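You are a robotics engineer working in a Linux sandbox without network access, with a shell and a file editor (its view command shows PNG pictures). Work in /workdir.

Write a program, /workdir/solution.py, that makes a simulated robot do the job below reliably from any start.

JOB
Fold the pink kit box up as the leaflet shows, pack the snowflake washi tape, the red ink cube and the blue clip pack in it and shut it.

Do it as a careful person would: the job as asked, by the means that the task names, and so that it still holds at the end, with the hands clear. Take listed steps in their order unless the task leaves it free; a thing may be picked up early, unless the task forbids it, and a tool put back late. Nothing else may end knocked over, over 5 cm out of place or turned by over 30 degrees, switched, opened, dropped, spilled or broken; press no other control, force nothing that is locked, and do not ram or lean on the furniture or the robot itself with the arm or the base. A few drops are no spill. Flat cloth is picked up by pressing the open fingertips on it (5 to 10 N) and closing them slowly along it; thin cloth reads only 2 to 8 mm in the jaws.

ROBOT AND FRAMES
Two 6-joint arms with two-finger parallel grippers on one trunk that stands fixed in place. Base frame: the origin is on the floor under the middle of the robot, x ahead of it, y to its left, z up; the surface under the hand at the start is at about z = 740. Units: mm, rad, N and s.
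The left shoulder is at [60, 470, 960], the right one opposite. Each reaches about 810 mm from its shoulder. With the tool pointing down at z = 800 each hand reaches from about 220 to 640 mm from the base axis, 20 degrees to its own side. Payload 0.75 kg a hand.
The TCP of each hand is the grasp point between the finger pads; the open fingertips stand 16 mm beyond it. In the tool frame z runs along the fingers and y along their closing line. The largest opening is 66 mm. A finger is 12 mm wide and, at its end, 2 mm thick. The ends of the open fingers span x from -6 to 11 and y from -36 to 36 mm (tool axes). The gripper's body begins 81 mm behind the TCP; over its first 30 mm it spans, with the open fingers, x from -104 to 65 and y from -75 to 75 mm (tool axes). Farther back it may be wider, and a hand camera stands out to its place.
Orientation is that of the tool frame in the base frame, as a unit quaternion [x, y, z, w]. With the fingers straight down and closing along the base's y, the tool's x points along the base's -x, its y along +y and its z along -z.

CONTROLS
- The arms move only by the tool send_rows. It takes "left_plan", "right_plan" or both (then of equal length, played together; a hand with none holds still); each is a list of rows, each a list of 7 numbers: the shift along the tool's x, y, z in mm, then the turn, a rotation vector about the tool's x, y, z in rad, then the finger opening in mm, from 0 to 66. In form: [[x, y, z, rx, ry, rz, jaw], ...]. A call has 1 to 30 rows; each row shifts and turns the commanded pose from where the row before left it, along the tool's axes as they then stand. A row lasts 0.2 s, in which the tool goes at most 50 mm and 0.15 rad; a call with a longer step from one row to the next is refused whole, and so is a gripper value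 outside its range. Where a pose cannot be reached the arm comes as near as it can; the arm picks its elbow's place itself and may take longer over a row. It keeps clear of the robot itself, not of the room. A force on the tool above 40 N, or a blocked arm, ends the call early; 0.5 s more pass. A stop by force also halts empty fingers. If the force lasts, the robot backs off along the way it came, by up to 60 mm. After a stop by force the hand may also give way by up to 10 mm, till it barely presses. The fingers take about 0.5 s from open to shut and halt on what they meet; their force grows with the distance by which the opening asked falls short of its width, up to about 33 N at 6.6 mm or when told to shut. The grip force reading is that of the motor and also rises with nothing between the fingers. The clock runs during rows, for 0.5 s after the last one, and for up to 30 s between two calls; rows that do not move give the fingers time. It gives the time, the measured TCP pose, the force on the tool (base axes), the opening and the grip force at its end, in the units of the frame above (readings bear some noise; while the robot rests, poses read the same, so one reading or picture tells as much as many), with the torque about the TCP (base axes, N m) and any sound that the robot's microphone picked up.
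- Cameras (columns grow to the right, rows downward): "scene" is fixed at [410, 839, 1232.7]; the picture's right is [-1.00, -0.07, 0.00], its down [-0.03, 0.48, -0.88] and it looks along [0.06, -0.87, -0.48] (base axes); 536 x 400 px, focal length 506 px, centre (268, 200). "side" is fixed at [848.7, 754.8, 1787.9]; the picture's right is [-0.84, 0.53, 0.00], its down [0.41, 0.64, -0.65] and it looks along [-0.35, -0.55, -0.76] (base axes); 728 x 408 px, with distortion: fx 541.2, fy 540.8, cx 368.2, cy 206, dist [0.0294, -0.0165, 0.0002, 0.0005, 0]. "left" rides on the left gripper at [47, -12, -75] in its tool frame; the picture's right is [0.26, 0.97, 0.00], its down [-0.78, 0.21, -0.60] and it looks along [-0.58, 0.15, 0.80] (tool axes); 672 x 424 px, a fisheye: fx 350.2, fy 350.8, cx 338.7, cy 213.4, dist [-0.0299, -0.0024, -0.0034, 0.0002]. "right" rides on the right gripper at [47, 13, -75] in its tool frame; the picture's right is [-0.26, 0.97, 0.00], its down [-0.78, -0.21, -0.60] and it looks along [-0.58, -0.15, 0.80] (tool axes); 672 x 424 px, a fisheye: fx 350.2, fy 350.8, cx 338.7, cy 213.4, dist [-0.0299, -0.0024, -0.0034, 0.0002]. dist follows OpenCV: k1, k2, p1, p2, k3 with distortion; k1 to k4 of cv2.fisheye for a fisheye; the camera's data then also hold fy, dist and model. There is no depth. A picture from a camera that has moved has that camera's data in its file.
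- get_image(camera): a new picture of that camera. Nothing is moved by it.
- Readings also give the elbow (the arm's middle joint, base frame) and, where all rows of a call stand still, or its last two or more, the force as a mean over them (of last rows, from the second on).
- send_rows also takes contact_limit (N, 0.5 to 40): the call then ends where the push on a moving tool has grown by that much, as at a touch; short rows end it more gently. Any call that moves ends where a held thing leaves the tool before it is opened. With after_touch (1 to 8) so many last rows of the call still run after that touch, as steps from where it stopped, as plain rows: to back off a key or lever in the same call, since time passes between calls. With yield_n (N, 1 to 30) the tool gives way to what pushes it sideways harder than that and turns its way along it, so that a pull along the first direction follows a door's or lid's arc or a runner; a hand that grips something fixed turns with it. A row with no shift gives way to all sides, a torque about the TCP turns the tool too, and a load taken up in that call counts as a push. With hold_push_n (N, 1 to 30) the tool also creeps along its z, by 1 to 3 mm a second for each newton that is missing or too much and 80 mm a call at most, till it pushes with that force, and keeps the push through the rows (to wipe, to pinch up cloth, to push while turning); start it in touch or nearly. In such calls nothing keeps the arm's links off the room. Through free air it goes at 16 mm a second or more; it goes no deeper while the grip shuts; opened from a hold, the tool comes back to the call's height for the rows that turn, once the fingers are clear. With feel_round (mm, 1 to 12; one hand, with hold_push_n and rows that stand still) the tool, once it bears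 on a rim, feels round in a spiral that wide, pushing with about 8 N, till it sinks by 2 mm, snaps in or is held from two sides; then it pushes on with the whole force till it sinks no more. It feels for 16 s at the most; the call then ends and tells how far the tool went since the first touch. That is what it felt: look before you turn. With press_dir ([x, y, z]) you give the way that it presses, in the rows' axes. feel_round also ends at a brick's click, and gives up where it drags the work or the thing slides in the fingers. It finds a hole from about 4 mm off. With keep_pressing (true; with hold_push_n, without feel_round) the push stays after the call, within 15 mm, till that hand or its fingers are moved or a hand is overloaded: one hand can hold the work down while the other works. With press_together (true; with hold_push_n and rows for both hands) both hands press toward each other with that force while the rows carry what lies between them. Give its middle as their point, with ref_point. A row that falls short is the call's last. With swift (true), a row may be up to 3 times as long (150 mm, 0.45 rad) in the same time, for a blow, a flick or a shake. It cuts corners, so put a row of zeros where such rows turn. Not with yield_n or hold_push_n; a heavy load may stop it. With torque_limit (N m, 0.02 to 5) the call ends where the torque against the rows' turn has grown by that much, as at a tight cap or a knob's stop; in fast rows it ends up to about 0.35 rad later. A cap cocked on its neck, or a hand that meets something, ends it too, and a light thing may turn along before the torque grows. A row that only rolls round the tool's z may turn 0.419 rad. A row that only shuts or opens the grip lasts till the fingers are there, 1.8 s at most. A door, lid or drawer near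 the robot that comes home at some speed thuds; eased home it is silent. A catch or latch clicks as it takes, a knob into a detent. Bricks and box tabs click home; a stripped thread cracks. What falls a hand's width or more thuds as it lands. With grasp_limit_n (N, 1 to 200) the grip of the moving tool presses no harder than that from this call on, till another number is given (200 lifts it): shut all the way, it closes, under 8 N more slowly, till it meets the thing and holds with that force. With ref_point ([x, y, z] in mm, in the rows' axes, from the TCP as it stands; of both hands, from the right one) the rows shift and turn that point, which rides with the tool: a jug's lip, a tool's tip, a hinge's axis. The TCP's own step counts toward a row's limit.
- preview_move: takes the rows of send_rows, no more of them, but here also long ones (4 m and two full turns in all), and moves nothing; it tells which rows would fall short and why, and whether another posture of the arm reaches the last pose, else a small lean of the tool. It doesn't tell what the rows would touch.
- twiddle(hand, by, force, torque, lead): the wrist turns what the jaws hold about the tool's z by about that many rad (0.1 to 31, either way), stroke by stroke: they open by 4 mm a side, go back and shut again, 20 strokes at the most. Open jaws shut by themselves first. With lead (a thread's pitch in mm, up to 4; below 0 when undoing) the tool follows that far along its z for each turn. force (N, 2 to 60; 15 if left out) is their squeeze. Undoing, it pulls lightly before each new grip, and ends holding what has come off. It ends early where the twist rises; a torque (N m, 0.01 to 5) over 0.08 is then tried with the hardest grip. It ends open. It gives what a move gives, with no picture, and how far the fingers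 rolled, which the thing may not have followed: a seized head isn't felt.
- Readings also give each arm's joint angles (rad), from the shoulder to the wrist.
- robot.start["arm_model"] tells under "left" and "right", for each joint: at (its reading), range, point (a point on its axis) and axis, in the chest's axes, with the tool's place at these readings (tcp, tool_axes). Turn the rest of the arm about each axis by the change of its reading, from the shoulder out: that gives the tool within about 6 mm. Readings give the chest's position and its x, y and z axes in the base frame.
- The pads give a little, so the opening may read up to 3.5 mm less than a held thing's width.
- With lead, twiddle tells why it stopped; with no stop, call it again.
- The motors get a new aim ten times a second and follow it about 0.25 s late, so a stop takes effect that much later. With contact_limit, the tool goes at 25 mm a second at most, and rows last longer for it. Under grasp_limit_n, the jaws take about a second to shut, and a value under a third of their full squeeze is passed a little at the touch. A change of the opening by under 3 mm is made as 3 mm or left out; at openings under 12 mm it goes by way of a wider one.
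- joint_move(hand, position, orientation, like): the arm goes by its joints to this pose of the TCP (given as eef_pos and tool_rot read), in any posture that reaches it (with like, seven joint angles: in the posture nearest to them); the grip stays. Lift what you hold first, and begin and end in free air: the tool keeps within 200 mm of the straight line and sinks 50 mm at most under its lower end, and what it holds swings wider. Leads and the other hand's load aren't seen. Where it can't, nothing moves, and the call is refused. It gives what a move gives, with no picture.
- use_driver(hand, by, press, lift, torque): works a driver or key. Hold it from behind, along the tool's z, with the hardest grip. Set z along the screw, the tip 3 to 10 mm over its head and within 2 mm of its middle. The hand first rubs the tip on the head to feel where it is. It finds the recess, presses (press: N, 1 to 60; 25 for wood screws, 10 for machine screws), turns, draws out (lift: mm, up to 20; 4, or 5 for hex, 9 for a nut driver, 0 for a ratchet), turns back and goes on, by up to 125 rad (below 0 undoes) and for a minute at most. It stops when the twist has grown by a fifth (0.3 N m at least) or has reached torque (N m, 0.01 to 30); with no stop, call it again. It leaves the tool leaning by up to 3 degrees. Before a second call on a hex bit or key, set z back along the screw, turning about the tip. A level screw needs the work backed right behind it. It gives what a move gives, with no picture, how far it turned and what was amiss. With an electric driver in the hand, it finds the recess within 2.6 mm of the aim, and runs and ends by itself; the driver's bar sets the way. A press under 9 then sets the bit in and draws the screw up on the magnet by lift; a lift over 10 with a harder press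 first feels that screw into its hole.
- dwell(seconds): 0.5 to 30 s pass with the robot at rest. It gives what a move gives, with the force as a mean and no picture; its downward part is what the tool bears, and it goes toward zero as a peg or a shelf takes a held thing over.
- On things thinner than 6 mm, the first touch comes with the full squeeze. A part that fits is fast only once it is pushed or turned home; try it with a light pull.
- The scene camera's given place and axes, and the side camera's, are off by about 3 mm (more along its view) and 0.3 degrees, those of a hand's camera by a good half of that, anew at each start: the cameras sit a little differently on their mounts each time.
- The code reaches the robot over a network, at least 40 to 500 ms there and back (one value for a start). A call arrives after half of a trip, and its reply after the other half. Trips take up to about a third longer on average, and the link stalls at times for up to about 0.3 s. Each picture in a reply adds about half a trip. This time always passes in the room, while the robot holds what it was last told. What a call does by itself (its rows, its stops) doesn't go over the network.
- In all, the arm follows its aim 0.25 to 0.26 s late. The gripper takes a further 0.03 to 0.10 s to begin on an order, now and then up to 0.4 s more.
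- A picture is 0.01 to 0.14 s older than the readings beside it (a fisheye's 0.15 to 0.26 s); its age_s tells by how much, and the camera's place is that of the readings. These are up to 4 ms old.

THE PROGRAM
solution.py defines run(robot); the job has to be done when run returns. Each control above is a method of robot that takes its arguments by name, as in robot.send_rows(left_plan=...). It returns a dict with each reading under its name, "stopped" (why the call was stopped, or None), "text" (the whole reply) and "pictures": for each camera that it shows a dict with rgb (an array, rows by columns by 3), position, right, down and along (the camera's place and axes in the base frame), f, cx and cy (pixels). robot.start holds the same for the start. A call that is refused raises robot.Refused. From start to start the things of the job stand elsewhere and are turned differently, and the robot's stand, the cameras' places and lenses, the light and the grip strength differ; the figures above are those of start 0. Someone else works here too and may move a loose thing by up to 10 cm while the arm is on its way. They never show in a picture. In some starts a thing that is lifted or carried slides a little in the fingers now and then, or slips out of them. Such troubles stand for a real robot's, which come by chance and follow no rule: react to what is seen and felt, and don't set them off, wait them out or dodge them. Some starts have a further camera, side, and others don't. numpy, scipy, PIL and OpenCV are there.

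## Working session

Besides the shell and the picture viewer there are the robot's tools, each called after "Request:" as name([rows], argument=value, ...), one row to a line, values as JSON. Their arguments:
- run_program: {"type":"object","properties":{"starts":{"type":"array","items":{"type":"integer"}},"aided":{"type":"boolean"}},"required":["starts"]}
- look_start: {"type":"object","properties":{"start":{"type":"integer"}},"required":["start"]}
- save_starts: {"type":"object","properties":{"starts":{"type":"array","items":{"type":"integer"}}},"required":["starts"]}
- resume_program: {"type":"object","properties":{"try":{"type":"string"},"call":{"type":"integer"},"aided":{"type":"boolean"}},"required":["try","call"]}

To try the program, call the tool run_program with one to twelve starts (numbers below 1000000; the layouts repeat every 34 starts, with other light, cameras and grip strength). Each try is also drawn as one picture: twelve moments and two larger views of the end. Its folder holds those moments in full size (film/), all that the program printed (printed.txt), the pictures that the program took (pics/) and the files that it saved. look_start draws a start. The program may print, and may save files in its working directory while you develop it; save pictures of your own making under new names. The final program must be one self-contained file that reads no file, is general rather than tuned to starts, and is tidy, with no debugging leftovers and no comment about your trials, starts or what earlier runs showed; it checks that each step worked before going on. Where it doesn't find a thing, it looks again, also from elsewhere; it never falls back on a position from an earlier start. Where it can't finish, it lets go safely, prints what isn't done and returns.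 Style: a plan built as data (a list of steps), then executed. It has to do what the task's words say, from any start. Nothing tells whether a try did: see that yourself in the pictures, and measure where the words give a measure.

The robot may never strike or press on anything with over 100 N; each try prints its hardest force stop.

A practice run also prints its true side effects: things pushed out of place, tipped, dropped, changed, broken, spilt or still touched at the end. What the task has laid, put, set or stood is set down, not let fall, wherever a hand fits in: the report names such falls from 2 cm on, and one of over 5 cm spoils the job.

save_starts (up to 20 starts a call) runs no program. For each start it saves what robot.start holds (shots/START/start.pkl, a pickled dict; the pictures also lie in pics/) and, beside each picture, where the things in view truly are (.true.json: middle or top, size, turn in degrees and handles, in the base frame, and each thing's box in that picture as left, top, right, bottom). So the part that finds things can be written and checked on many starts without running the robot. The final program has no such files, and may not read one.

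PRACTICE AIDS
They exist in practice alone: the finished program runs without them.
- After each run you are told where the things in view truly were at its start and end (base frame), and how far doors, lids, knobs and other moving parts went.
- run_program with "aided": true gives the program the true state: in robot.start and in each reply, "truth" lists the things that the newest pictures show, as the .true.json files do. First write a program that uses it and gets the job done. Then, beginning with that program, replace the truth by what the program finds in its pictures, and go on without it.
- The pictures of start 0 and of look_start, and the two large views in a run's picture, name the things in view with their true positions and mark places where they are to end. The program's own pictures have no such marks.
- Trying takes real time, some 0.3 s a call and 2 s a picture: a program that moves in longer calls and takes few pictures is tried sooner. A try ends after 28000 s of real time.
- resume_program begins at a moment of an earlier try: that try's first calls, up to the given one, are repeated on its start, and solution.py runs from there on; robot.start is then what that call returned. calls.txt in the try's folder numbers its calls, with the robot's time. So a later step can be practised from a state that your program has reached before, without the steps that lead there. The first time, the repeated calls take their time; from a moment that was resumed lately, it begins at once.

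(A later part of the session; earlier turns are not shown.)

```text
truly, parts that move: pink kit box left side turns from 90 (shut) to 0 (open) degrees: -0 at the start, -0 to 143.1 on the way, 89.4 at the end; pink kit box left front ear turns from 90 (shut) to 0 (open) degrees: -0 at the start, -19.5 to 145.8 on the way, 89.6 at the end; pink kit box front wall turns from 90 (shut) to 0 (open) degrees: -0 at the start, -3.3 to 91 on the way, 89.4 at the end; pink kit box wall top turns from 90 (shut) to 0 (open) degrees: -0 at the start, -1 to 95.2 on the way, 88.5 at the end; pink kit box inner wall turns from 90 (shut) to 0 (open) degrees: 0 at the start, -0.6 to 108.8 on the way, 90.6 at the end; pink kit box left back ear turns from 90 (shut) to 0 (open) degrees: 0 at the start, -19.5 to 145.8 on the way, 89.4 at the end; pink kit box back wall turns from 90 (shut) to 0 (open) degrees: -0 at the start, -6.9 to 90.6 on the way, 87.4 at the end; pink kit box right side turns from 90 (shut) to 0 (open) degrees: -0 at the start, -0 to 138.4 on the way, 89.4 at the end
The box is folded, packed and shut.

start 30: the program ran to its end; ended at 1959 s after 914 calls; force stops 0; side effects: kb board was pushed out of place; picture: runs/052_start30/film.png
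truly, at the start (base frame, mm): pink kit box middle [436.0, 112.0, 741.0], turned -21.0 degrees; snowflake washi tape middle [432.0, -143.0, 757.0], turned 9.0 degrees; pink kit box inside top [436.0, 114.0, 743.0], turned -21.0 degrees; red ink cube middle [429.0, -222.0, 757.0], turned 177.0 degrees; blue clip pack middle [402.0, -296.0, 757.0], turned 163.0 degrees; pink kit box left front ear middle [309.0, 62.0, 741.0], turned to -0.0 degrees (shut 90.0, open 0.0); pink kit box left side middle [342.0, 148.0, 741.0], turned to -0.0 degrees (shut 90.0, open 0.0); pink kit box front wall middle [403.0, 28.0, 741.0], turned to -0.0 degrees (shut 90.0, open 0.0); pink kit box wall top middle [394.0, 3.0, 741.0], turned to -0.0 degrees (shut 90.0, open 0.0); goods board middle [422.0, -220.0, 744.0], turned 169.0 degrees; pink kit box inner wall middle [384.0, -22.0, 741.0], turned to 0.0 degrees (shut 90.0, open 0.0); pink kit box left back ear middle [375.0, 232.0, 741.0], turned to 0.0 degrees (shut 90.0, open 0.0); pink kit box back wall middle [468.0, 197.0, 741.0], turned to -0.0 degrees (shut 90.0, open 0.0); pink kit box right front ear middle [496.0, -10.0, 741.0], turned to -0.0 degrees (shut 90.0, open 0.0); pink kit box right side middle [529.0, 76.0, 741.0], turned to -0.0 degrees (shut 90.0, open 0.0); pink kit box right back ear middle [561.0, 160.0, 741.0], turned to 0.0 degrees (shut 90.0, open 0.0)
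truly, at the end (base frame, mm): pink kit box middle [311.0, 73.0, 741.0], turned -13.0 degrees; snowflake washi tape middle [278.0, 80.0, 752.0], turned -2.0 degrees; pink kit box inside top [311.0, 75.0, 743.0], turned -13.0 degrees; red ink cube middle [336.0, 94.0, 752.0], turned 168.0 degrees; blue clip pack middle [334.0, 56.0, 752.0], turned 167.0 degrees; pink kit box lid flap middle [347.0, 237.0, 883.0], turned to 56.9 degrees (shut 90.0, open 0.0); pink kit box left lid wing middle [269.0, 215.0, 827.0], turned to 91.3 degrees (shut 90.0, open 0.0); pink kit box lid middle [342.0, 212.0, 815.0], turned to 29.7 degrees (shut 90.0, open 0.0); goods board middle [420.0, -321.0, 744.0], turned 171.0 degrees; pink kit box right lid wing middle [409.0, 184.0, 827.0], turned to 91.2 degrees (shut 90.0, open 0.0); pink kit box left back ear middle [276.0, 148.0, 765.0], turned to 85.3 degrees (shut 90.0, open 0.0); pink kit box back wall middle [330.0, 159.0, 752.0], turned to 27.2 degrees (shut 90.0, open 0.0); pink kit box right back ear middle [374.0, 126.0, 765.0], turned to 85.3 degrees (shut 90.0, open 0.0); pink kit box left side middle [236.0, 90.0, 765.0], turned to 89.6 degrees (shut 90.0, open 0.0); pink kit box right side middle [386.0, 57.0, 765.0], turned to 89.6 degrees (shut 90.0, open 0.0); pink kit box wall top middle [297.0, 11.0, 789.0], turned to 90.0 degrees (shut 90.0, open 0.0)
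truly, parts that move: pink kit box left front ear turns from 90 (shut) to 0 (open) degrees: -0 at the start, -16.6 to 145.8 on the way, 89.6 at the end; pink kit box left side turns from 90 (shut) to 0 (open) degrees: -0 at the start, -0 to 142.1 on the way, 89.6 at the end; pink kit box front wall turns from 90 (shut) to 0 (open) degrees: -0 at the start, -0.2 to 91.2 on the way, 89.4 at the end; pink kit box wall top turns from 90 (shut) to 0 (open) degrees: -0 at the start, -1.1 to 92.7 on the way, 90 at the end; pink kit box inner wall turns from 90 (shut) to 0 (open) degrees: 0 at the start, -0.8 to 109.5 on the way, 89.1 at the end; pink kit box left back ear turns from 90 (shut) to 0 (open) degrees: 0 at the start, -16.6 to 146 on the way, 85.3 at the end; pink kit box back wall turns from 90 (shut) to 0 (open) degrees: -0 at the start, -2.9 to 90.6 on the way, 27.2 at the end; pink kit box right front ear turns from 90 (shut) to 0 (open) degrees: -0 at the start, -8.5 to 145.4 on the way, 89.6 at the end
Not done: shut the lid; push the box out of the board's way; slide the

start 31: the program ran to its end; ended at 1756 s after 788 calls; force stops 0; side effects: none; picture: runs/052_start31/film.png
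truly, at the start (base frame, mm): pink kit box middle [326.0, 165.0, 741.0], turned -85.0 degrees; snowflake washi tape middle [317.0, -73.0, 757.0], turned 29.0 degrees; pink kit box inside top [327.0, 165.0, 743.0], turned -85.0 degrees; red ink cube middle [342.0, -148.0, 757.0], turned -163.0 degrees; blue clip pack middle [343.0, -227.0, 757.0], turned -177.0 degrees; pink kit box back wall middle [416.0, 173.0, 741.0], turned to -0.0 degrees (shut 90.0, open 0.0); pink kit box right back ear middle [423.0, 73.0, 741.0], turned to 0.0 degrees (shut 90.0, open 0.0); pink kit box right side middle [334.0, 65.0, 741.0], turned to -0.0 degrees (shut 90.0, open 0.0); pink kit box lid middle [500.0, 180.0, 741.0], turned to -0.0 degrees (shut 90.0, open 0.0); pink kit box right lid wing middle [510.0, 91.0, 741.0], turned to 0.0 degrees (shut 90.0, open 0.0); pink kit box left back ear middle [407.0, 272.0, 741.0], turned to 0.0 degrees (shut 90.0, open 0.0); pink kit box left side middle [317.0, 265.0, 741.0], turned to -0.0 degrees (shut 90.0, open 0.0); pink kit box left lid wing middle [496.0, 269.0, 741.0], turned to 0.0 degrees (shut 90.0, open 0.0); pink kit box front wall middle [236.0, 158.0, 741.0], turned to -0.0 degrees (shut 90.0, open 0.0); pink kit box right front ear middle [242.0, 58.0, 741.0], turned to -0.0 degrees (shut 90.0, open 0.0); pink kit box lid flap middle [580.0, 186.0, 741.0], turned to 0.0 degrees (shut 90.0, open 0.0)
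truly, at the end (base frame, mm): pink kit box middle [341.0, 76.0, 741.0], turned 2.0 degrees; snowflake washi tape middle [306.0, 76.0, 752.0], turned 31.0 degrees; pink kit box inside top [341.0, 78.0, 743.0], turned 2.0 degrees; red ink cube middle [358.0, 110.0, 752.0], turned -178.0 degrees; blue clip pack middle [360.0, 64.0, 752.0], turned -179.0 degrees; pink kit box back wall middle [340.0, 144.0, 765.0], turned to 87.3 degrees (shut 90.0, open 0.0); pink kit box left back ear middle [289.0, 138.0, 765.0], turned to 89.4 degrees (shut 90.0, open 0.0); pink kit box right back ear middle [390.0, 141.0, 765.0], turned to 89.4 degrees (shut 90.0, open 0.0); goods board middle [327.0, -145.0, 744.0], turned -168.0 degrees; pink kit box lid middle [341.0, 83.0, 789.0], turned to 92.2 degrees (shut 90.0, open 0.0); pink kit box left lid wing middle [270.0, 78.0, 772.0], turned to 91.1 degrees (shut 90.0, open 0.0); pink kit box left side middle [265.0, 74.0, 765.0], turned to 89.4 degrees (shut 90.0, open 0.0); pink kit box right lid wing middle [413.0, 82.0, 772.0], turned to 91.1 degrees (shut 90.0, open 0.0); pink kit box right side middle [418.0, 78.0, 765.0], turned to 89.4 degrees (shut 90.0, open 0.0); pink kit box wall top middle [343.0, 13.0, 788.0], turned to 91.4 degrees (shut 90.0, open 0.0); pink kit box lid flap middle [343.0, 21.0, 771.0], turned to 87.3 degrees (shut 90.0, open 0.0)
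truly, parts that move: pink kit box back wall turns from 90 (shut) to 0 (open) degrees: -0 at the start, -4.1 to 90.6 on the way, 87.3 at the end; pink kit box right back ear turns from 90 (shut) to 0 (open) degrees: 0 at the start, -7.5 to 146.1 on the way, 89.4 at the end; pink kit box right side turns from 90 (shut) to 0 (open) degrees: -0 at the start, -0.2 to 138.1 on the way, 89.4 at the end; pink kit box lid turns from 90 (shut) to 0 (open) degrees: -0 at the start, -0.2 to 92.2 on the way, 92.2 at the end; pink kit box right lid wing turns from 90 (shut) to 0 (open) degrees: 0 at the start, 0 to 156 on the way, 91.1 at the end; pink kit box left back ear turns from 90 (shut) to 0 (open) degrees: 0 at the start, -21.9 to 145.6 on the way, 89.4 at the end; pink kit box left side turns from 90 (shut) to 0 (open) degrees: -0 at the start, -0 to 144 on the way, 89.4 at the end; pink kit box left lid wing turns from 90 (shut) to 0 (open) degrees: 0 at the start, 0 to 155.8 on the way, 91.1 at the end
The box is folded, packed and shut.

start 32: the program ran to its end; ended at 1247 s after 575 calls; force stops 0; side effects: kb board was pushed out of place; picture: runs/052_start32/film.png
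truly, at the start (base frame, mm): pink kit box middle [379.0, 259.0, 741.0], turned -106.0 degrees; snowflake washi tape middle [477.0, -99.0, 757.0], turned -89.0 degrees; pink kit box inside top [380.0, 259.0, 743.0], turned -106.0 degrees; red ink cube middle [399.0, -85.0, 757.0], turned 79.0 degrees; blue clip pack middle [329.0, -48.0, 757.0], turned 65.0 degrees; goods board middle [402.0, -78.0, 744.0], turned 71.0 degrees; pink kit box front wall middle [292.0, 284.0, 741.0], turned to -0.0 degrees (shut 90.0, open 0.0); pink kit box wall top middle [266.0, 292.0, 741.0], turned to -0.0 degrees (shut 90.0, open 0.0); pink kit box inner wall middle [241.0, 299.0, 741.0], turned to 0.0 degrees (shut 90.0, open 0.0); pink kit box right front ear middle [262.0, 189.0, 741.0], turned to -0.0 degrees (shut 90.0, open 0.0); pink kit box right side middle [351.0, 163.0, 741.0], turned to -0.0 degrees (shut 90.0, open 0.0); pink kit box left front ear middle [318.0, 381.0, 741.0], turned to -0.0 degrees (shut 90.0, open 0.0); pink kit box left side middle [407.0, 355.0, 741.0], turned to -0.0 degrees (shut 90.0, open 0.0); pink kit box right back ear middle [437.0, 138.0, 741.0], turned to 0.0 degrees (shut 90.0, open 0.0); pink kit box back wall middle [466.0, 234.0, 741.0], turned to -0.0 degrees (shut 90.0, open 0.0); pink kit box left back ear middle [493.0, 330.0, 741.0], turned to 0.0 degrees (shut 90.0, open 0.0)
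truly, at the end (base frame, mm): pink kit box middle [364.0, 21.0, 741.0], turned 4.0 degrees; snowflake washi tape middle [480.0, -335.0, 757.0], turned -84.0 degrees; pink kit box inside top [364.0, 23.0, 743.0], turned 4.0 degrees; red ink cube middle [401.0, -329.0, 757.0], turned 84.0 degrees; blue clip pack middle [329.0, -298.0, 757.0], turned 70.0 degrees; pink kit box lid flap middle [348.0, 273.0, 774.0], turned to 1.1 degrees (shut 90.0, open 0.0); goods board middle [403.0, -321.0, 744.0], turned 76.0 degrees; pink kit box lid middle [353.0, 195.0, 756.0], turned to 9.9 degrees (shut 90.0, open 0.0); pink kit box left lid wing middle [263.0, 192.0, 757.0], turned to -1.0 degrees (shut 90.0, open 0.0); pink kit box right lid wing middle [442.0, 203.0, 757.0], turned to 0.1 degrees (shut 90.0, open 0.0); pink kit box left back ear middle [279.0, 105.0, 765.0], turned to -5.9 degrees (shut 90.0, open 0.0); pink kit box back wall middle [358.0, 111.0, 742.0], turned to 2.3 degrees (shut 90.0, open 0.0); pink kit box right back ear middle [410.0, 90.0, 766.0], turned to 85.0 degrees (shut 90.0, open 0.0); pink kit box wall top middle [368.0, -42.0, 789.0], turned to 80.5 degrees (shut 90.0, open 0.0); pink kit box left front ear middle [320.0, -45.0, 766.0], turned to 89.6 degrees (shut 90.0, open 0.0); pink kit box front wall middle [368.0, -46.0, 765.0], turned to 89.5 degrees (shut 90.0, open 0.0)
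truly, parts that move: pink kit box front wall turns from 90 (shut) to 0 (open) degrees: -0 at the start, -0.2 to 91 on the way, 89.5 at the end; pink kit box wall top turns from 90 (shut) to 0 (open) degrees: -0 at the start, -1.1 to 98.3 on the way, 80.5 at the end; pink kit box inner wall turns from 90 (shut) to 0 (open) degrees: 0 at the start, -0.8 to 109.8 on the way, 98.5 at the end; pink kit box right front ear turns from 90 (shut) to 0 (open) degrees: -0 at the start, -7.9 to 145.8 on the way, 89.6 at the end; pink kit box right side turns from 90 (shut) to 0 (open) degrees: -0 at the start, -0 to 138.3 on the way, 88.8 at the end; pink kit box left front ear turns from 90 (shut) to 0 (open) degrees: -0 at the start, -18 to 146.3 on the way, 89.6 at the end; pink kit box left side turns from 90 (shut) to 0 (open) degrees: -0 at the start, -0 to 142.6 on the way, 88.8 at the end; pink kit box right back ear turns from 90 (shut) to 0 (open) degrees: 0 at the start, -7.9 to 146.1 on the way, 85 at the end
Not done: raise the back wall; fold the back wall up; fold the left li

start 17: the program ran to its end; ended at 1813 s after 908 calls; force stops 0; side effects: none; picture: runs/052_start17/film.png
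truly, at the start (base frame, mm): pink kit box middle [330.0, 228.0, 741.0], turned -70.0 degrees; snowflake washi tape middle [356.0, -4.0, 757.0], turned 12.0 degrees; pink kit box inside top [332.0, 229.0, 743.0], turned -70.0 degrees; red ink cube middle [358.0, -83.0, 757.0], turned -180.0 degrees; blue clip pack middle [336.0, -159.0, 757.0], turned 166.0 degrees; goods board middle [350.0, -82.0, 744.0], turned 172.0 degrees; pink kit box right front ear middle [277.0, 103.0, 741.0], turned to -0.0 degrees (shut 90.0, open 0.0); pink kit box back wall middle [415.0, 258.0, 741.0], turned to -0.0 degrees (shut 90.0, open 0.0); pink kit box left back ear middle [381.0, 352.0, 741.0], turned to 0.0 degrees (shut 90.0, open 0.0); pink kit box left side middle [297.0, 323.0, 741.0], turned to -0.0 degrees (shut 90.0, open 0.0); pink kit box right side middle [364.0, 134.0, 741.0], turned to -0.0 degrees (shut 90.0, open 0.0); pink kit box lid middle [495.0, 287.0, 741.0], turned to -0.0 degrees (shut 90.0, open 0.0); pink kit box left lid wing middle [468.0, 372.0, 741.0], turned to 0.0 degrees (shut 90.0, open 0.0); pink kit box right back ear middle [448.0, 164.0, 741.0], turned to 0.0 degrees (shut 90.0, open 0.0); pink kit box front wall middle [245.0, 198.0, 741.0], turned to -0.0 degrees (shut 90.0, open 0.0); pink kit box left front ear middle [210.0, 292.0, 741.0], turned to -0.0 degrees (shut 90.0, open 0.0)
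truly, at the end (base frame, mm): pink kit box middle [344.0, 137.0, 741.0], turned 1.0 degrees; pink kit box inside top [344.0, 139.0, 743.0], turned 1.0 degrees; pink kit box back wall middle [343.0, 205.0, 765.0], turned to 87.2 degrees (shut 90.0, open 0.0); pink kit box lid middle [344.0, 144.0, 790.0], turned to 91.3 degrees (shut 90.0, open 0.0); pink kit box left lid wing middle [272.0, 139.0, 773.0], turned to 91.0 degrees (shut 90.0, open 0.0); pink kit box left side middle [267.0, 135.0, 765.0], turned to 89.4 degrees (shut 90.0, open 0.0); pink kit box right side middle [421.0, 139.0, 765.0], turned to 89.2 degrees (shut 90.0, open 0.0); pink kit box wall top middle [345.0, 74.0, 789.0], turned to 89.6 degrees (shut 90.0, open 0.0); pink kit box lid flap middle [345.0, 82.0, 773.0], turned to 88.0 degrees (shut 90.0, open 0.0); pink kit box inner wall middle [345.0, 77.0, 765.0], turned to 89.6 degrees (shut 90.0, open 0.0); pink kit box front wall middle [345.0, 70.0, 765.0], turned to 89.4 degrees (shut 90.0, open 0.0); goods board middle [344.0, -82.0, 744.0], turned 174.0 degrees
truly, parts that move: pink kit box right front ear turns from 90 (shut) to 0 (open) degrees: -0 at the start, -6 to 145.9 on the way, 89.6 at the end; pink kit box back wall turns from 90 (shut) to 0 (open) degrees: -0 at the start, -4.2 to 90.6 on the way, 87.2 at the end; pink kit box left back ear turns from 90 (shut) to 0 (open) degrees: 0 at the start, -16.8 to 146.2 on the way, 89.4 at the end; pink kit box left side turns from 90 (shut) to 0 (open) degrees: -0 at the start, -0 to 142.1 on the way, 89.4 at the end; pink kit box right side turns from 90 (shut) to 0 (open) degrees: -0 at the start, -0.1 to 137.4 on the way, 89.2 at the end; pink kit box lid turns from 90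 (shut) to 0 (open) degrees: -0 at the start, -0 to 91.3 on the way, 91.3 at the end; pink kit box left lid wing turns from 90 (shut) to 0 (open) degrees: 0 at the start, 0 to 155.9 on the way, 91 at the end; pink kit box right back ear turns from 90 (shut) to 0 (open) degrees: 0 at the start, -5.9 to 146.4 on the way, 89.4 at the end
The box is folded, packed and shut.
```

```bash
cd /workdir; cat lg.py; for s in 23 24 25 26 27 28 30 31 32 17; do echo "--- $s"; grep -E "While|MISCH|mischief|FAILED|TODO|stopped" runs/052_start$s/log.txt | cut -c1-200; done
```

```text
"lg.py RUN START [steps...] : summary or the detail of some steps"
import sys,glob,re
f=sorted(glob.glob(f'/workdir/runs/{sys.argv[1]}*_start{sys.argv[2]}/log.txt'))[-1];L=open(f).read().split('\n');want=set(sys.argv[3:]);cur=None
if not want:
    o=''
    for l in L:
        m=re.match(r'== (\d+) .*call (\d+)',l)
        if m: o+=f' [{m[1]}@{m[2]}]'
        elif l.startswith('While'): o+=' !'+l.split(': ',1)[1][:45]
        elif 'FAIL' in l and 'look' in l: o+=' x'+l.split()[1]+':'+l.split()[4]
        elif l.startswith('   !') and 'click' not in l: o+=' ?'+l[5:60]
        elif l.startswith('== end'): o+='\n'+l
        elif 'go: tight' in l: o+=' tight'+l.split()[-1][:4]
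        elif l.startswith('Traceback'): o+=' TRACEBACK'
    print(sys.argv[2],o)
for l in L:
    m=re.match(r'== (\w+)',l)
    if m: cur=m[1]
    if cur in want: print(l[:165])
--- 23
   TODO {5: 'box', 10: 'box', 13: 'box', 19: 'box', 23: 'box', np.str_('ink cube'): 'drop', np.str_('clip pack'): 'move'}
   MISCHIEF box 5 [ 11.7 -28.6  -0.2]
While trying to fold the left side up: the box is not where it was
   MISCHIEF box 10 [ -8.7 -97.8   0.2]
While trying to fold the right front ear in: the box is not where it was
   MISCHIEF box 13 [-48.6  35.9   0.1]
While trying to crease the wall top: the box is not where it was
   ! 496 stopped in row 7 (right hand): the held thing left the tool; the commanded pose is now the measured one
   MISCHIEF box 19 [-28.6  31.2  -0.1]
While trying to fold the right lid wing: the box is not where it was
   MISCHIEF good clip pack 93.40728975685043
   MISCHIEF box 23 [63.5 71.8  0.1]
   MISCHIEF drop ink cube 0.10301835553398996
While trying to pack the ink cube: the ink cube is not in the fingers
--- 24
   TODO {6: 'box', 10: 'box', 16: 'box', 19: 'box', 24: 'box', np.str_('washi tape'): 'drop', np.str_('clip pack'): 'move'}
   MISCHIEF box 6 [-57.   33.7  -0.3]
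   MISCHIEF box 10 [ 67.1 -30.6  -0.2]
While trying to fold the right front ear in: the box is not where it was
While trying to fold the right front ear in: the fingers do not hold the card
   ! 380 stopped in row 7 (right hand): the held thing left the tool; the commanded pose is now the measured one
   ! 381 stopped in row 1 (right hand): the held thing left the tool; the commanded pose is now the measured one
   MISCHIEF box 16 [46.7 80.   0.3]
While trying to raise the back wall: the box is not where it was
   MISCHIEF box 19 [ 74.4 -39.   -0.2]
While trying to fold the right lid wing: the box is not where it was
   MISCHIEF drop washi tape 0.5621600629599762
While trying to pack the washi tape: the washi tape is not in the fingers
   MISCHIEF good clip pack 72.24638554033199
   MISCHIEF box 24 [ 44.1 -66.5   0.2]
While trying to shut the lid: the fingers do not hold the card
While trying to shut the lid: the box is not to be seen
--- 25
   TODO {4: 'box', 11: 'box', 13: 'box', 18: 'box', 24: 'box', np.str_('clip pack'): 'drop', np.str_('ink cube'): 'move'}
   MISCHIEF box 4 [-16.2  93.6  -0.2]
   ! 152 stops so far: 1, the hardest at 41 N | stopped in row 5 (right hand): the force on the tool passed its limit at 41 N (the readings are from after the stop); the commanded pose is now the meas
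While trying to start the right side: the move was stopped: stopped in row 5 (right hand): the force on the tool passed its limit at 41 N (the readings are from after the stop); the commanded pose is 
   MISCHIEF box 11 [-32.5 -25.4   0.1]
While trying to start the front wall: the box is not where it was
   MISCHIEF box 13 [ 74.5 -14.2  -0.1]
While trying to crease the wall top: the box is not where it was
   ! 466 stops so far: 1, the hardest at 41 N | stopped in row 7 (right hand): the held thing left the tool; the commanded pose is now the measured one
   MISCHIEF box 18 [-45.8  36.3  -0.1]
While trying to fold the left lid wing: the fingers do not hold the card
   MISCHIEF drop clip pack 1.2725443609306746
While trying to pack the clip pack: the clip pack is not in the fingers
   MISCHIEF good ink cube 42.23828124420897
   MISCHIEF box 24 [54.7 55.8  0.2]
While trying to shut the lid: the fingers do not hold the card
--- 26
   TODO {4: 'box', 10: 'box', 14: 'box', 20: 'box', 23: 'box', np.str_('washi tape'): 'drop', np.str_('clip pack'): 'move'}
   MISCHIEF box 4 [ 63.2 -65.3  -0.1]
   MISCHIEF box 10 [ 0.5 60.8  0.1]
While trying to fold the right front ear in: the box is not where it was
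   MISCHIEF box 14 [-6.1 68.1  0. ]
While trying to roll the inner wall over: the box is not where it was
   MISCHIEF box 20 [-24.1  76.5   0.3]
While trying to fold the lid flap: the box is not where it was
   MISCHIEF drop washi tape 0.33069303747949913
While trying to pack the washi tape: the washi tape is not in the fingers
While trying to pack the washi tape: the washi tape does not lie in its slot
   MISCHIEF good clip pack 44.91141452771606
   MISCHIEF box 23 [-39.3 -19.3   0.2]
While trying to pack the ink cube: the box is not where it was
--- 27
   TODO {5: 'box', 8: 'box', 15: 'box', 18: 'box', 22: 'box', np.str_('ink cube'): 'drop', np.str_('washi tape'): 'move'}
   MISCHIEF box 5 [-67.8  24.8   0.2]
While trying to fold the left side up: the box is not where it was
   MISCHIEF box 8 [-36.2 -54.2  -0.1]
While trying to fold the right back ear in: the box is not where it was
   MISCHIEF box 15 [ 78.8 -42.4   0.2]
While trying to start the back wall: the box is not where it was
   MISCHIEF box 18 [-38.1 -26.9  -0.2]
While trying to fold the left lid wing: the fingers do not hold the card
   MISCHIEF good washi tape 67.60449214513261
   MISCHIEF box 22 [ 36.2 -90.1   0.1]
While trying to pack the clip pack: the box is not where it was
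   MISCHIEF drop ink cube 0.14903027344637637
While trying to pack the ink cube: the ink cube is not in the fingers
--- 28
   TODO {6: 'box', 11: 'box', 12: 'box', 20: 'box', 22: 'box', np.str_('ink cube'): 'drop', np.str_('clip pack'): 'move'}
   MISCHIEF box 6 [ -6.1 -71.8   0.2]
   MISCHIEF box 11 [-31.7  92.6   0.3]
While trying to start the front wall: the box is not where it was
   MISCHIEF box 12 [-4.  86.5  0. ]
While trying to fold the front wall up: the box is not where it was
   ! 435 stopped in row 7 (right hand): the held thing left the tool; the commanded pose is now the measured one
   ! 438 stopped in row 7 (right hand): the held thing left the tool; the commanded pose is now the measured one
   MISCHIEF box 20 [-23.7   1.9  -0.3]
While trying to fold the lid flap: the box is not where it was
   MISCHIEF box 22 [  9.3 -79.9  -0.1]
   MISCHIEF good clip pack 66.45225729327916
While trying to pack the clip pack: the box is not where it was
   MISCHIEF drop ink cube 0.4001547282865026
While trying to pack the ink cube: the ink cube is not in the fingers
--- 30
   TODO {6: 'box', 8: 'box', 13: 'box', 18: 'box', 24: 'box', np.str_('clip pack'): 'drop', np.str_('ink cube'): 'move'}
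   MISCHIEF box 6 [-56.1  63.7  -0.2]
   MISCHIEF box 8 [26.1 91.6 -0.2]
While trying to fold the right back ear in: the box is not where it was
   MISCHIEF box 13 [ 56.5 -33.    0.2]
While trying to crease the wall top: the box is not where it was
   ! 467 stopped in row 7 (right hand): the held thing left the tool; the commanded pose is now the measured one
   MISCHIEF box 18 [ -8.3 -97.8  -0.3]
While trying to fold the left lid wing: the fingers do not hold the card
   MISCHIEF drop clip pack 0.6541882779907697
While trying to pack the clip pack: the clip pack is not in the fingers
   MISCHIEF good ink cube 64.93231929651685
   MISCHIEF box 24 [-38.7  59.7  -0.3]
While trying to shut the lid: the fingers do not hold the card
While trying to shut the lid: the box is not to be seen
While trying to shut the lid: the box is not to be seen
While trying to shut the lid: the box is not to be seen
While trying to shut the lid: the box is not to be seen
912 -> FAILED 311,73,-13 
--- 31
   TODO {3: 'box', 10: 'box', 15: 'box', 20: 'box', 23: 'box', np.str_('clip pack'): 'drop', np.str_('washi tape'): 'move'}
   MISCHIEF box 3 [ 61.4 -26.   -0.2]
While trying to start the left side: the box is not where it was
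   MISCHIEF box 10 [-35.6  90.1   0.1]
While trying to fold the right front ear in: the box is not where it was
   ! 409 stopped in row 4 (right hand): the held thing left the tool; the commanded pose is now the measured one
   ! 411 stopped in row 7 (right hand): the held thing left the tool; the commanded pose is now the measured one
   MISCHIEF box 15 [68.3 66.2 -0.1]
While trying to start the back wall: the box is not where it was
   MISCHIEF box 20 [-23.4  75.4   0.2]
While trying to fold the lid flap: the box is not where it was
   MISCHIEF good washi tape 42.604766839699046
   MISCHIEF drop clip pack 0.24528152543240644
While trying to pack the clip pack: the clip pack is not in the fingers
   MISCHIEF box 23 [ 71.7 -19.6  -0. ]
While trying to pack the ink cube: the box is not where it was
--- 32
   TODO {5: 'box', 7: 'box', 14: 'box', 19: 'box', 23: 'box', np.str_('washi tape'): 'drop', np.str_('clip pack'): 'move'}
   MISCHIEF box 5 [ 5.  65.8 -0.1]
While trying to fold the left side up: the box is not where it was
   MISCHIEF box 7 [-33.8  57.7  -0.1]
While trying to fold the left back ear in: the box is not where it was
   MISCHIEF box 14 [ 82.5 -31.7  -0. ]
While trying to roll the inner wall over: the box is not where it was
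572 -> FAILED 364,21,4 
--- 17
   TODO {3: 'box', 8: 'box', 16: 'box', 18: 'box', 23: 'box', np.str_('clip pack'): 'drop', np.str_('ink cube'): 'move'}
   MISCHIEF box 3 [ 37.4 -67.4  -0.2]
While trying to start the left side: the box is not where it was
   MISCHIEF box 8 [-28.3  72.2  -0.1]
While trying to fold the right back ear in: the box is not where it was
   MISCHIEF box 16 [-38.5 -39.7  -0. ]
While trying to raise the back wall: the box is not where it was
   MISCHIEF box 18 [-36.9  11.3   0.1]
   MISCHIEF drop clip pack 0.586606635929894
While trying to pack the clip pack: the clip pack is not in the fingers
   MISCHIEF box 23 [-37.3  43.4   0.1]
   MISCHIEF good ink cube 47.53708494184928
While trying to pack the ink cube: the ink cube does not lie in its slot
```

```bash
cd /workdir; python lg.py 052 32 7 | cut -c1-170; python lg.py 052 32 14 15 16 | head -120
```

```text
== 7 fold the left back ear in: call 271 t 515 real 571
   MISCHIEF box 7 [-33.8  57.7  -0.1]
278 drag:1142 r 353,4,2  |@1,-140,4 e 1,2,1 F 5,-5,17 o0.0
279 drag:1144 r 316,61,0  |@-41,-82,4 e 2,1,1 F 2,-8,16 o0.0
280 drag:1146 r 316,61,0  |@-41,-82,4 e 2,1,1 F -2,-1,15 o0.0
   look 282 scene ok 235/261 s0 [ 0.2 -3.7 -0.2] lfe=0/-5 lbe=0/-5
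284 moved 316,61,0 
   plan 18 left ('left back ear', -1, 0)
   look 287 left FAIL 11/118 s3 [ 32.8 -55.2   2.5] lfe=0/-5 lbe=0/-5
   look 289 left FAIL 8/153 s2 [ 32.8 -55.2   2.5] lfe=0/-5 lbe=0/-5
While trying to fold the left back ear in: the box is not where it was
   look 295 scene ok 258/293 s0 [-0.2 -3.8 -0.1] lfe=-0/-5 lbe=84/-5
   look 295 side ok 187/205 s0 [-1.7 -3.2  0.1] lfe=-0/-5 lbe=83/-5
   look 297 left ok 184/202 s2 [-3.3 -1.4  0.2] lfe=-0/-5 lbe=82/-5
297 -> done 316,61,0 
== 14 roll the inner wall over: call 402 t 829 real 941
   MISCHIEF box 14 [ 82.5 -31.7  -0. ]
409 drag:1142 l 346,17,7  |@0,174,3 e 0,-1,0 F -5,2,9 o0.0
410 drag:1144 l 376,0,3  |@42,151,3 e 0,0,0 F -7,5,13 o0.0
411 drag:1144 l 405,-15,-1  |@80,131,3 e 1,1,-1 F -6,5,12 o0.0
412 drag:1146 l 405,-16,-1  |@80,130,3 e 1,-1,0 F -1,1,15 o0.0
   look 414 scene ok 141/177 s1 [-1.9 -0.8  0.5] lbe=83/-5
416 moved 405,-16,-1 fw=35
   plan 22 right ('front wall', -1, 0)
   look 419 right FAIL 11/130 s0 [-62.5  34.5   8.4] lbe=83/-5
   look 421 right FAIL 6/258 s1 [-58.5  27.5  10.4] lbe=83/-5 fw=32/44
While trying to roll the inner wall over: the box is not where it was
   look 427 scene ok 119/147 s1 [-2.3 -4.3  0. ] lbe=83/-5 fw=32/44 wt=76/44
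   look 427 side ok 148/171 s0 [-2.5 -2.9  0. ] lbe=83/-5 fw=32/44 wt=75/44
   look 429 right ok 174/266 s3 [-1.7  0.6  0.3] lbe=82/-5 fw=33/44 wt=53/44
434 drag:1142 l 401,-9,-3 fw=44 llw=0 |@-91,187,4 e 1,-1,-0 F 7,-3,14 o0.0
435 drag:1144 l 367,23,3  |@-153,211,5 e -2,-0,0 F 5,-3,7 o0.0
436 drag:1146 l 366,23,3  |@-153,211,5 e -2,-0,1 F -2,0,5 o0.0
   look 438 scene ok 126/163 s0 [-1.2 -2.5  0. ] lbe=82/-5 fw=33/43 wt=53/44
   look 440 left ok 200/247 s2 [-4.8  1.7  0.3] lbe=82/-5 fw=33/43 wt=52/44
   plan 26 right ('front wall', -1, 0)
   look 443 right ok 63/87 s0 [-5.6  3.   0.2] lbe=82/-5 fw=33/43 wt=53/44
   look 447 right FAIL 33/56 s0 [-5.6  3.   0.2] lbe=82/-5 fw=33/43 wt=53/44
449 roll_over:1504 r 366,24,3 fw=91 wt=77 iw=21 rs=88 lfe=100 ls=88 |@2,-50,29 e 2,-4,-4 F -2,-4,8 o56.6
450 roll_over:1506 r 366,24,3 wt=98 iw=20 rs=90 lfe=90 ls=90 |@0,-51,20 e 0,-4,-5 F -0,-2,6 o49.5
451 roll_over:1506 r 366,24,3 iw=39 |@-1,-52,15 e -1,-2,-6 F -2,-3,5 o36.8
452 roll_over:1506 r 366,24,3 iw=57 |@-0,-56,14 e -0,-2,-2 F -4,-6,3 o27.1
453 roll_over:1508 r 367,24,3 fw=90 wt=69 iw=110 rs=88 ls=88 bw=-1 |@1,-64,13 e 1,-0,2 F 3,3,2 o10.6
   ! 454 heard: click, click
454 roll_over:1509 r 367,24,3 wt=80 iw=100 |@0,-64,11 e 0,-1,0 F 2,2,1 o8.5
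   look 459 right ok 197/248 s3 [-4.7 -0.1  0.8] rfe=90/85 lbe=81/-5 wt=89/80 iw=90/99
459 -> done 366,24,3 iw=99
== 15 start the back wall: call 459 t 936 real 1058
   plan 27 left ('back wall', 1, 22)
   look 462 left ok 111/109 s1 [-4.5  1.1  0.7] rfe=90/85 lbe=81/-5 wt=89/80 iw=90/99
   look 466 left ok 95/101 s0 [-4.4  0.8  0.6] lbe=81/-5 wt=89/80 iw=90/99
470 find_edge:1326 l 366,24,3 rfe=90 |@-0,255,8 e -0,-2,0 F -0,7,3 o40.9
471 lift_edge:1340 l 366,23,3 bw=10 lid=22 flap=4 |@0,230,105 e 0,-3,1 F 1,4,0 o40.7
472 lift_edge:1341 l 366,23,3 bw=-0 lid=14 |@0,250,49 e 0,-2,1 F 1,5,3 o41.2
473 lift_edge:1342 l 366,23,3 flap=1 |@-1,262,87 e -1,0,-0 F -1,0,-2 o40.0
   look 477 left ok 96/95 s2 [-4.1  1.1  0.6] lbe=82/-5 wt=89/80 iw=90/99 lid=0/5
477 -> done 366,23,3 lid=5
== 16 raise the back wall: call 477 t 975 real 1095
   plan 8 left ('back wall', 1, 22)
   look 480 left ok 242/279 s2 [-5.4  3.   0.4] lbe=81/-5 wt=89/80 iw=90/99
   look 484 left ok 197/229 s0 [-5.7  2.7  0.5] lbe=81/-5 wt=89/80 iw=90/99
488 find_edge:1326 l 366,23,3 lid=3 |@1,263,8 e 1,6,-0 F -2,6,7 o40.7
490 fold_up:1393 l 366,23,3 bw=2 lid=10 flap=4 |@2,8,202 e 2,-0,-0 F -5,5,-0 o40.0
492 fold_up:1395 l 366,23,3  |@0,167,167 e 0,-0,0 F 4,-3,-1 o40.0
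493 fold_up:1397 l 366,23,3  |@-1,265,260 e -1,0,-1 F 4,-1,1 o40.0
   look 494 left ok 183/231 s1 [-6.1  2.5  0.4] lbe=80/-5 wt=89/80 iw=90/99 bw=8/2 lid=0/10
   plan 8 left ('back wall', 1, 22)
   look 499 left ok 226/280 s0 [-6.1  1.3  0.4] lbe=80/-5 wt=89/80 iw=90/99 bw=9/2 lid=0/10
   look 503 left ok 177/232 s0 [-5.4  0.8  0.4] lbe=80/-5 wt=89/80 iw=90/99 bw=9/2 lid=0/10
507 find_edge:1326 l 365,23,3 bw=0 lid=3 llw=-1 flap=1 |@-0,260,9 e -0,5,0 F -4,7,7 o40.7
509 fold_up:1393 l 365,23,3 bw=2 lid=10 |@1,7,204 e 1,-1,1 F -3,4,-1 o40.0
511 fold_up:1395 l 365,23,3  |@1,166,168 e 1,-1,1 F 3,-3,-1 o40.0
512 fold_up:1397 l 365,23,3  |@-0,265,262 e -0,-1,1 F 3,-2,1 o40.0
   look 513 left ok 187/232 s1 [-6.   0.9  0.5] lbe=79/-6 wt=89/80 iw=90/99 bw=8/2 lid=0/10
   plan 7 left ('back wall', 1, 22)
   look 518 left ok 228/280 s0 [-5.9  0.9  0.5] lbe=79/-6 wt=89/80 iw=90/99 bw=8/2 lid=0/10
   look 522 left ok 187/232 s0 [-6.2  1.8  0.6] lbe=78/-6 wt=89/80 iw=90/99 bw=8/2 lid=0/10
526 find_edge:1326 l 365,22,3 bw=0 lid=3 |@-0,263,9 e -0,8,1 F -4,10,11 o41.2
528 fold_up:1393 l 365,22,3 bw=2 lid=11 |@1,7,202 e 1,-1,-0 F -3,4,-1 o40.0
530 fold_up:1395 l 365,22,3  |@1,168,168 e 1,0,1 F 3,-3,0 o40.0
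531 fold_up:1397 l 365,22,3  |@0,266,261 e 0,1,0 F 3,-1,-1 o40.0
   look 532 left ok 185/236 s1 [-6.7  1.7  0.7] lbe=78/-5 wt=89/80 iw=90/99 bw=10/2 lid=0/11
   plan 7 left ('back wall', 1, 22)
   look 537 left ok 227/282 s0 [-6.8  1.8  0.7] lbe=78/-5 wt=89/80 iw=90/98 bw=10/2 lid=0/11
   look 541 left ok 181/227 s0 [-6.2  1.2  0.8] lbe=77/-5 wt=89/80 iw=90/98 bw=10/2 lid=0/11
545 find_edge:1326 l 364,22,4 bw=0 lid=3 |@-1,264,10 e -1,10,0 F -5,11,14 o41.4
547 fold_up:1393 l 364,21,4 bw=2 lid=12 |@1,7,202 e 1,-1,-1 F -3,4,-1 o40.0
549 fold_up:1395 l 364,21,4  |@1,166,167 e 1,-1,-1 F 4,-3,-1 o40.0
550 fold_up:1397 l 364,21,4  |@0,264,262 e 0,-1,0 F 2,-2,0 o40.0
   look 551 left ok 181/231 s1 [-6.8  2.2 -0.2] lbe=77/-5 wt=89/80 iw=90/98 bw=10/2 lid=0/12
   plan 7 left ('back wall', 1, 22)
   look 556 left ok 223/276 s0 [-6.6  2.4 -0.2] lbe=77/-5 wt=89/80 iw=90/98 bw=10/2 lid=0/12
   look 560 left ok 181/229 s0 [-6.7  2.3 -0.2] lbe=77/-5 wt=89/80 iw=90/98 bw=10/2 lid=0/12
564 find_edge:1326 l 364,21,4 bw=0 lid=3 |@-1,263,10 e -1,9,-0 F -5,11,12 o41.2
566 fold_up:1393 l 364,21,4 bw=2 lid=10 |@0,6,203 e 0,-2,-2 F -5,5,-2 o40.0
568 fold_up:1395 l 364,21,4  |@1,167,169 e 1,-0,0 F 3,-3,-1 o40.0
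569 fold_up:1397 l 364,21,4  |@1,263,262 e 1,-2,-1 F 3,-2,1 o40.0
   look 570 left ok 194/228 s1 [-7.4  2.6 -0.1] lbe=76/-6 wt=89/80 iw=90/98 bw=9/2 lid=0/10
572 -> FAILED 364,21,4 
Not done: raise the back wall; fold the back wall up; fold the left lid wing; fold the right lid wing; fold the lid flap; pack the washi tape; pack the clip pack; pa
```

```bash
cd /workdir; python lg.py 052 30 24 | cut -c1-170
```

```text
== 24 shut the lid: call 716 t 1574 real 1621
   MISCHIEF box 24 [-38.7  59.7  -0.3]
720 carry_tra:1224 r 348,14,2 iw=89 lbe=85 bw=28 rbe=85 lid=30 |@-1,-62,31 e -1,1,-0 F -1,-2,2 o8.7
721 carry_tra:1226 r 311,73,-13  |@-53,1,31 e -0,1,-1 F -3,-5,2 o8.7
724 moved 311,73,-13 wt=90
727 carry_tra:1224 r 311,73,-13  |@0,-60,30 e 0,3,-2 F 1,1,0 o0.0
While trying to shut the lid: the fingers do not hold the card
   look 732 scene FAIL 25/147 s1 [ 9.  59.  10.3] bw=50/27 flap=52/57
   look 732 side FAIL 127/356 s4 [ 9.  59.  10.3] bw=50/27 flap=52/57
   look 734 left FAIL 64/216 s6 [ 9.  59.  10.3] bw=50/27 flap=52/57
   look 736 left FAIL 65/221 s7 [ 9.  59.  10.3] bw=50/27 flap=52/57
   look 739 right FAIL 69/277 s8 [ 9.  59.  10.3] bw=50/27 flap=52/57
   look 741 right FAIL 87/231 s11 [ 9.  59.  10.3] bw=50/27 flap=52/57
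   look 750 left FAIL 28/283 s2 [29.  71.  25.3] bw=50/27 flap=52/57
   look 752 left FAIL 45/202 s12 [29.  71.  25.3] bw=50/27 flap=52/57
   look 755 right FAIL 66/296 s3 [29.  71.  25.3] bw=50/27 flap=52/57
   look 757 right FAIL 68/289 s1 [29.  71.  25.3] bw=50/27 flap=52/57
   look 766 left FAIL 66/212 s8 [ 9.  67.  10.3] bw=50/27 flap=52/57
   look 768 left FAIL 106/213 s9 [ 9.  67.  10.3] bw=50/27 flap=52/57
   look 771 right FAIL 51/202 s7 [ 9.  67.  10.3] bw=50/27 flap=52/57
   look 773 right FAIL 73/156 s11 [ 9.  67.  10.3] bw=50/27 flap=52/57
While trying to shut the lid: the box is not to be seen
   look 778 scene FAIL 31/146 s6 [ 9.  59.  10.3] bw=50/27 flap=52/57
   look 778 side FAIL 193/343 s7 [ 9.  59.  10.3] bw=50/27 flap=52/57
   look 780 left FAIL 69/213 s6 [ 9.  59.  10.3] bw=50/27 flap=52/57
   look 782 left FAIL 75/225 s7 [ 9.  59.  10.3] bw=50/27 flap=52/57
   look 785 right FAIL 75/280 s8 [ 9.  59.  10.3] bw=50/27 flap=52/57
   look 787 right FAIL 94/251 s9 [ 9.  59.  10.3] bw=50/27 flap=52/57
   look 796 left FAIL 58/222 s2 [17.  67.  20.3] bw=50/27 flap=52/57
   look 798 left FAIL 30/171 s17 [17.  67.  20.3] bw=50/27 flap=52/57
   look 801 right FAIL 73/272 s4 [17.  67.  20.3] bw=50/27 flap=52/57
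   look 803 right FAIL 74/268 s1 [17.  67.  20.3] bw=50/27 flap=52/57
   look 812 left FAIL 63/211 s7 [ 9.  67.  10.3] bw=50/27 flap=52/57
   look 814 left FAIL 102/208 s10 [ 9.  67.  10.3] bw=50/27 flap=52/57
   look 817 right FAIL 53/202 s6 [ 9.  67.  10.3] bw=50/27 flap=52/57
   look 819 right FAIL 57/138 s4 [ 9.  67.  10.3] bw=50/27 flap=52/57
While trying to shut the lid: the box is not to be seen
   look 824 scene FAIL 37/147 s5 [ 9.  59.  10.3] bw=50/27 flap=52/57
   look 824 side FAIL 135/347 s5 [ 9.  59.  10.3] bw=50/27 flap=52/57
   look 826 left FAIL 64/213 s8 [ 9.  59.  10.3] bw=50/27 flap=52/57
   look 828 left FAIL 72/180 s7 [ 9.  59.  10.3] bw=50/27 flap=52/57
   re-anchor [ -4.7 -18.   44.    6.1 -20.5   2.7]
   look 831 right FAIL 77/283 s8 [ 9.  59.  10.3] bw=50/27 flap=52/57
   look 833 right FAIL 81/221 s12 [ 9.  59.  10.3] bw=50/27 flap=52/57
   look 842 left FAIL 45/198 s1 [17.  67.  20.3] bw=50/27 flap=52/57
   look 844 left FAIL 55/204 s16 [17.  67.  20.3] bw=50/27 flap=52/57
   look 847 right FAIL 75/274 s5 [17.  67.  20.3] bw=50/27 flap=52/57
   look 849 right FAIL 33/273 s6 [17.  67.  20.3] bw=50/27 flap=52/57
   re-anchor [ -2.   44.9 -87.4  -1.3  41.   -9.5]
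   look 858 left FAIL 72/231 s7 [ 9.  67.  10.3] bw=50/27 flap=52/57
   look 860 left FAIL 107/201 s15 [ 9.  67.  10.3] bw=50/27 flap=52/57
   look 863 right FAIL 50/205 s7 [ 9.  67.  10.3] bw=50/27 flap=52/57
   look 865 right FAIL 56/142 s12 [ 9.  67.  10.3] bw=50/27 flap=52/57
While trying to shut the lid: the box is not to be seen
   look 870 scene FAIL 34/160 s2 [ 9.  59.  10.3] bw=50/27 flap=52/57
   look 870 side FAIL 187/343 s7 [ 9.  59.  10.3] bw=50/27 flap=52/57
   look 872 left FAIL 68/215 s7 [ 9.  59.  10.3] bw=50/27 flap=52/57
   look 874 left FAIL 50/130 s7 [ 9.  59.  10.3] bw=50/27 flap=52/57
   look 877 right FAIL 72/273 s6 [ 9.  59.  10.3] bw=50/27 flap=52/57
   look 879 right FAIL 55/235 s10 [ 9.  59.  10.3] bw=50/27 flap=52/57
   look 888 left FAIL 45/219 s5 [17.  67.  20.3] bw=50/27 flap=52/57
   look 890 left FAIL 25/133 s16 [17.  67.  20.3] bw=50/27 flap=52/57
   look 893 right FAIL 74/268 s5 [17.  67.  20.3] bw=50/27 flap=52/57
   look 895 right FAIL 34/271 s6 [17.  67.  20.3] bw=50/27 flap=52/57
   look 904 left FAIL 70/214 s8 [ 9.  67.  10.3] bw=50/27 flap=52/57
   look 906 left FAIL 108/203 s5 [ 9.  67.  10.3] bw=50/27 flap=52/57
   look 909 right FAIL 62/233 s3 [ 9.  67.  10.3] bw=50/27 flap=52/57
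   look 911 right FAIL 104/192 s10 [ 9.  67.  10.3] bw=50/27 flap=52/57
While trying to shut the lid: the box is not to be seen
912 -> FAILED 311,73,-13 
Not done: shut the lid; push the box out of the board's way; slide the board back
```

```bash
cd /workdir; cat t29.py; ls runs/052_start32/look_029*; python t29.py 052:32:297; cat ed.py
```

```text
from lk import *
ims=[]
for a in sys.argv[1:]:
    r,s,n=a.split(':')
    f=glob.glob(f'runs/{r}_start{s}/look_{int(n):04d}_*.pkl')[0]
    v,B,d=load(f);x0=B.x.copy()
    x,_,g,c=B.fit(v,B.x,(48, 40, 32, 24, 18, 12, 8, 5, 4, 4));B.aim(v,x)
    r,g_,b=v.smooth.transpose(2,0,1);hue=(r+.7*b-1.7*g_)/(r+25)
    print(a,g,c,'neutral',np.median(np.r_[hue[(hue < 0.1) & (g_ > 110)], 0.0]).round(3),x[FOLDS]-np.array(list(truth(d)[1].values())))
    ims+=[overlay(v,B.frames(x),4),np.dstack([np.clip(v.pink*2+60,0,255).astype(np.uint8)]*3)]
sheet(ims,k=0.85)
runs/052_start32/look_0295_scene.pkl
runs/052_start32/look_0295_side.pkl
runs/052_start32/look_0297_left.pkl
052:32:297 184 202 neutral -0.078 [ 0.4 -0.5  0.7  5.2  0.7 86.1 -0.   0.2 -0.  -0.   0.1  0.1 -1.2 -0. ]
class F:
    def __init__(s,n): import glob;s.p=glob.glob(f'/workdir/src/{n}*.py')[0];s.s=open(s.p).read()
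    def __call__(s,a,b):
        assert s.s.count(a)==1,(a,s.s.count(a));s.s=s.s.replace(a,b);open(s.p,'w').write(s.s);return s
    def between(s,a,b,new):
        i=s.s.index(a);j=s.s.index(b,i) if b else len(s.s);s.s=s.s[:i]+new+s.s[j:];open(s.p,'w').write(s.s);return s
```

View /workdir/v/a.png

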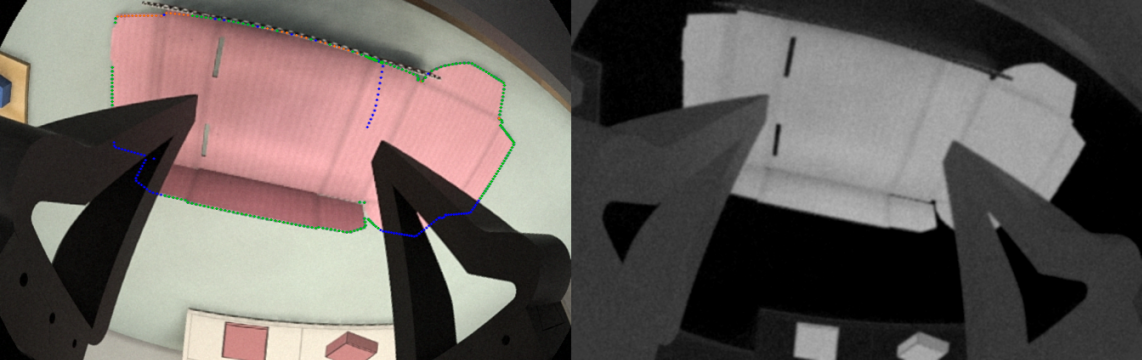

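```bash
cd /workdir; cat lk.py; cat t30.py
```

```text
"lk.py: helpers for saved looks"
import pickle,cv2,glob,numpy as np,sys
src='\n\n'.join(open(f).read() for f in sorted(glob.glob('/workdir/src/*.py')));exec(compile(src,'src','exec'))
np.set_printoptions(precision=1,suppress=True,linewidth=200)
def load(f):
    d=pickle.load(open(f,'rb'));pic=dict(d['pic']);pic['rgb']=cv2.imdecode(pic['rgb'],1)
    B=Belief(d['mounts']);B.x,B.P=d['x'].copy(),d['P'].copy();return View(d['camera'],pic),B,d
def truth(d):
    T=d['T'];b=T['pink kit box'];return np.array([*b['centre'][:2],np.radians(b['yaw'])]),{n:T[n]['now'] if n in T else 0. for n in HINGES}
def overlay(v,frames,span=4):
    im=v.rgb.copy();i,p,_,_=visible_edges(frames,v.eye)
    for u in v.project(p):
        if abs(u).max()<2000: cv2.circle(im,tuple((u*8).astype(int)),7,(0,0,255),-1,cv2.LINE_AA,3)
    i,p,m,g,n=v.card_edges(frames,span)
    for u,mm in zip(v.project(p),m): cv2.circle(im,tuple((u*8).astype(int)),8,(0,200,0) if abs(mm)<1.5 else (255,120,0),-1,cv2.LINE_AA,3)
    return im
def mask(v):
    im=v.rgb//3;im[v.card>0]=(255,255,255);im[(v.hidden>0)]//=np.uint8(2);im[(v.hidden>0),2]=160;return im
def sheet(ims,cols=2,w=672,h=424,k=1):
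    ims=[cv2.resize(i,(w,h)) for i in ims];ims+=[ims[0]*0]*(-len(ims)%cols)
    im=np.vstack([np.hstack(ims[i:i+cols]) for i in range(0,len(ims),cols)]);cv2.imwrite('/workdir/v/a.png',cv2.resize(im,None,fx=k,fy=k,interpolation=cv2.INTER_AREA)[...,::-1])
"regression on saved looks: prints pass counts"
from lk import *
from multiprocessing import Pool
def one(f):
    v,B,d=load(f);ok=B.update(v,d['guesses']);p,a=truth(d)
    e=np.hypot(*(B.place[:2]-p[:2]));w=max(abs(B.angles[n]-a[n]) for n in ('back wall','lid','lid flap','left lid wing','right lid wing','left side','right side','front wall'))
    return f[5:],ok,B.quality,round(e,1),round(w)
if __name__=='__main__':
    cv2.setNumThreads(1)
    fs=sorted(f for r in sys.argv[2:] for f in glob.glob(f'runs/{r}*/look_*.pkl'))
    R=Pool(8).map(one,fs);pickle.dump(R,open(f'/tmp/{sys.argv[1]}.pkl','wb'))
    print(len(R),'ok',sum(r[1] for r in R),'ratio',np.mean([r[2][0]/max(1,r[2][1]) for r in R]).round(3),'err',np.mean([r[3] for r in R if r[1]]).round(2),'w>10',sum(r[4]>10 for r in R if r[1]))
```

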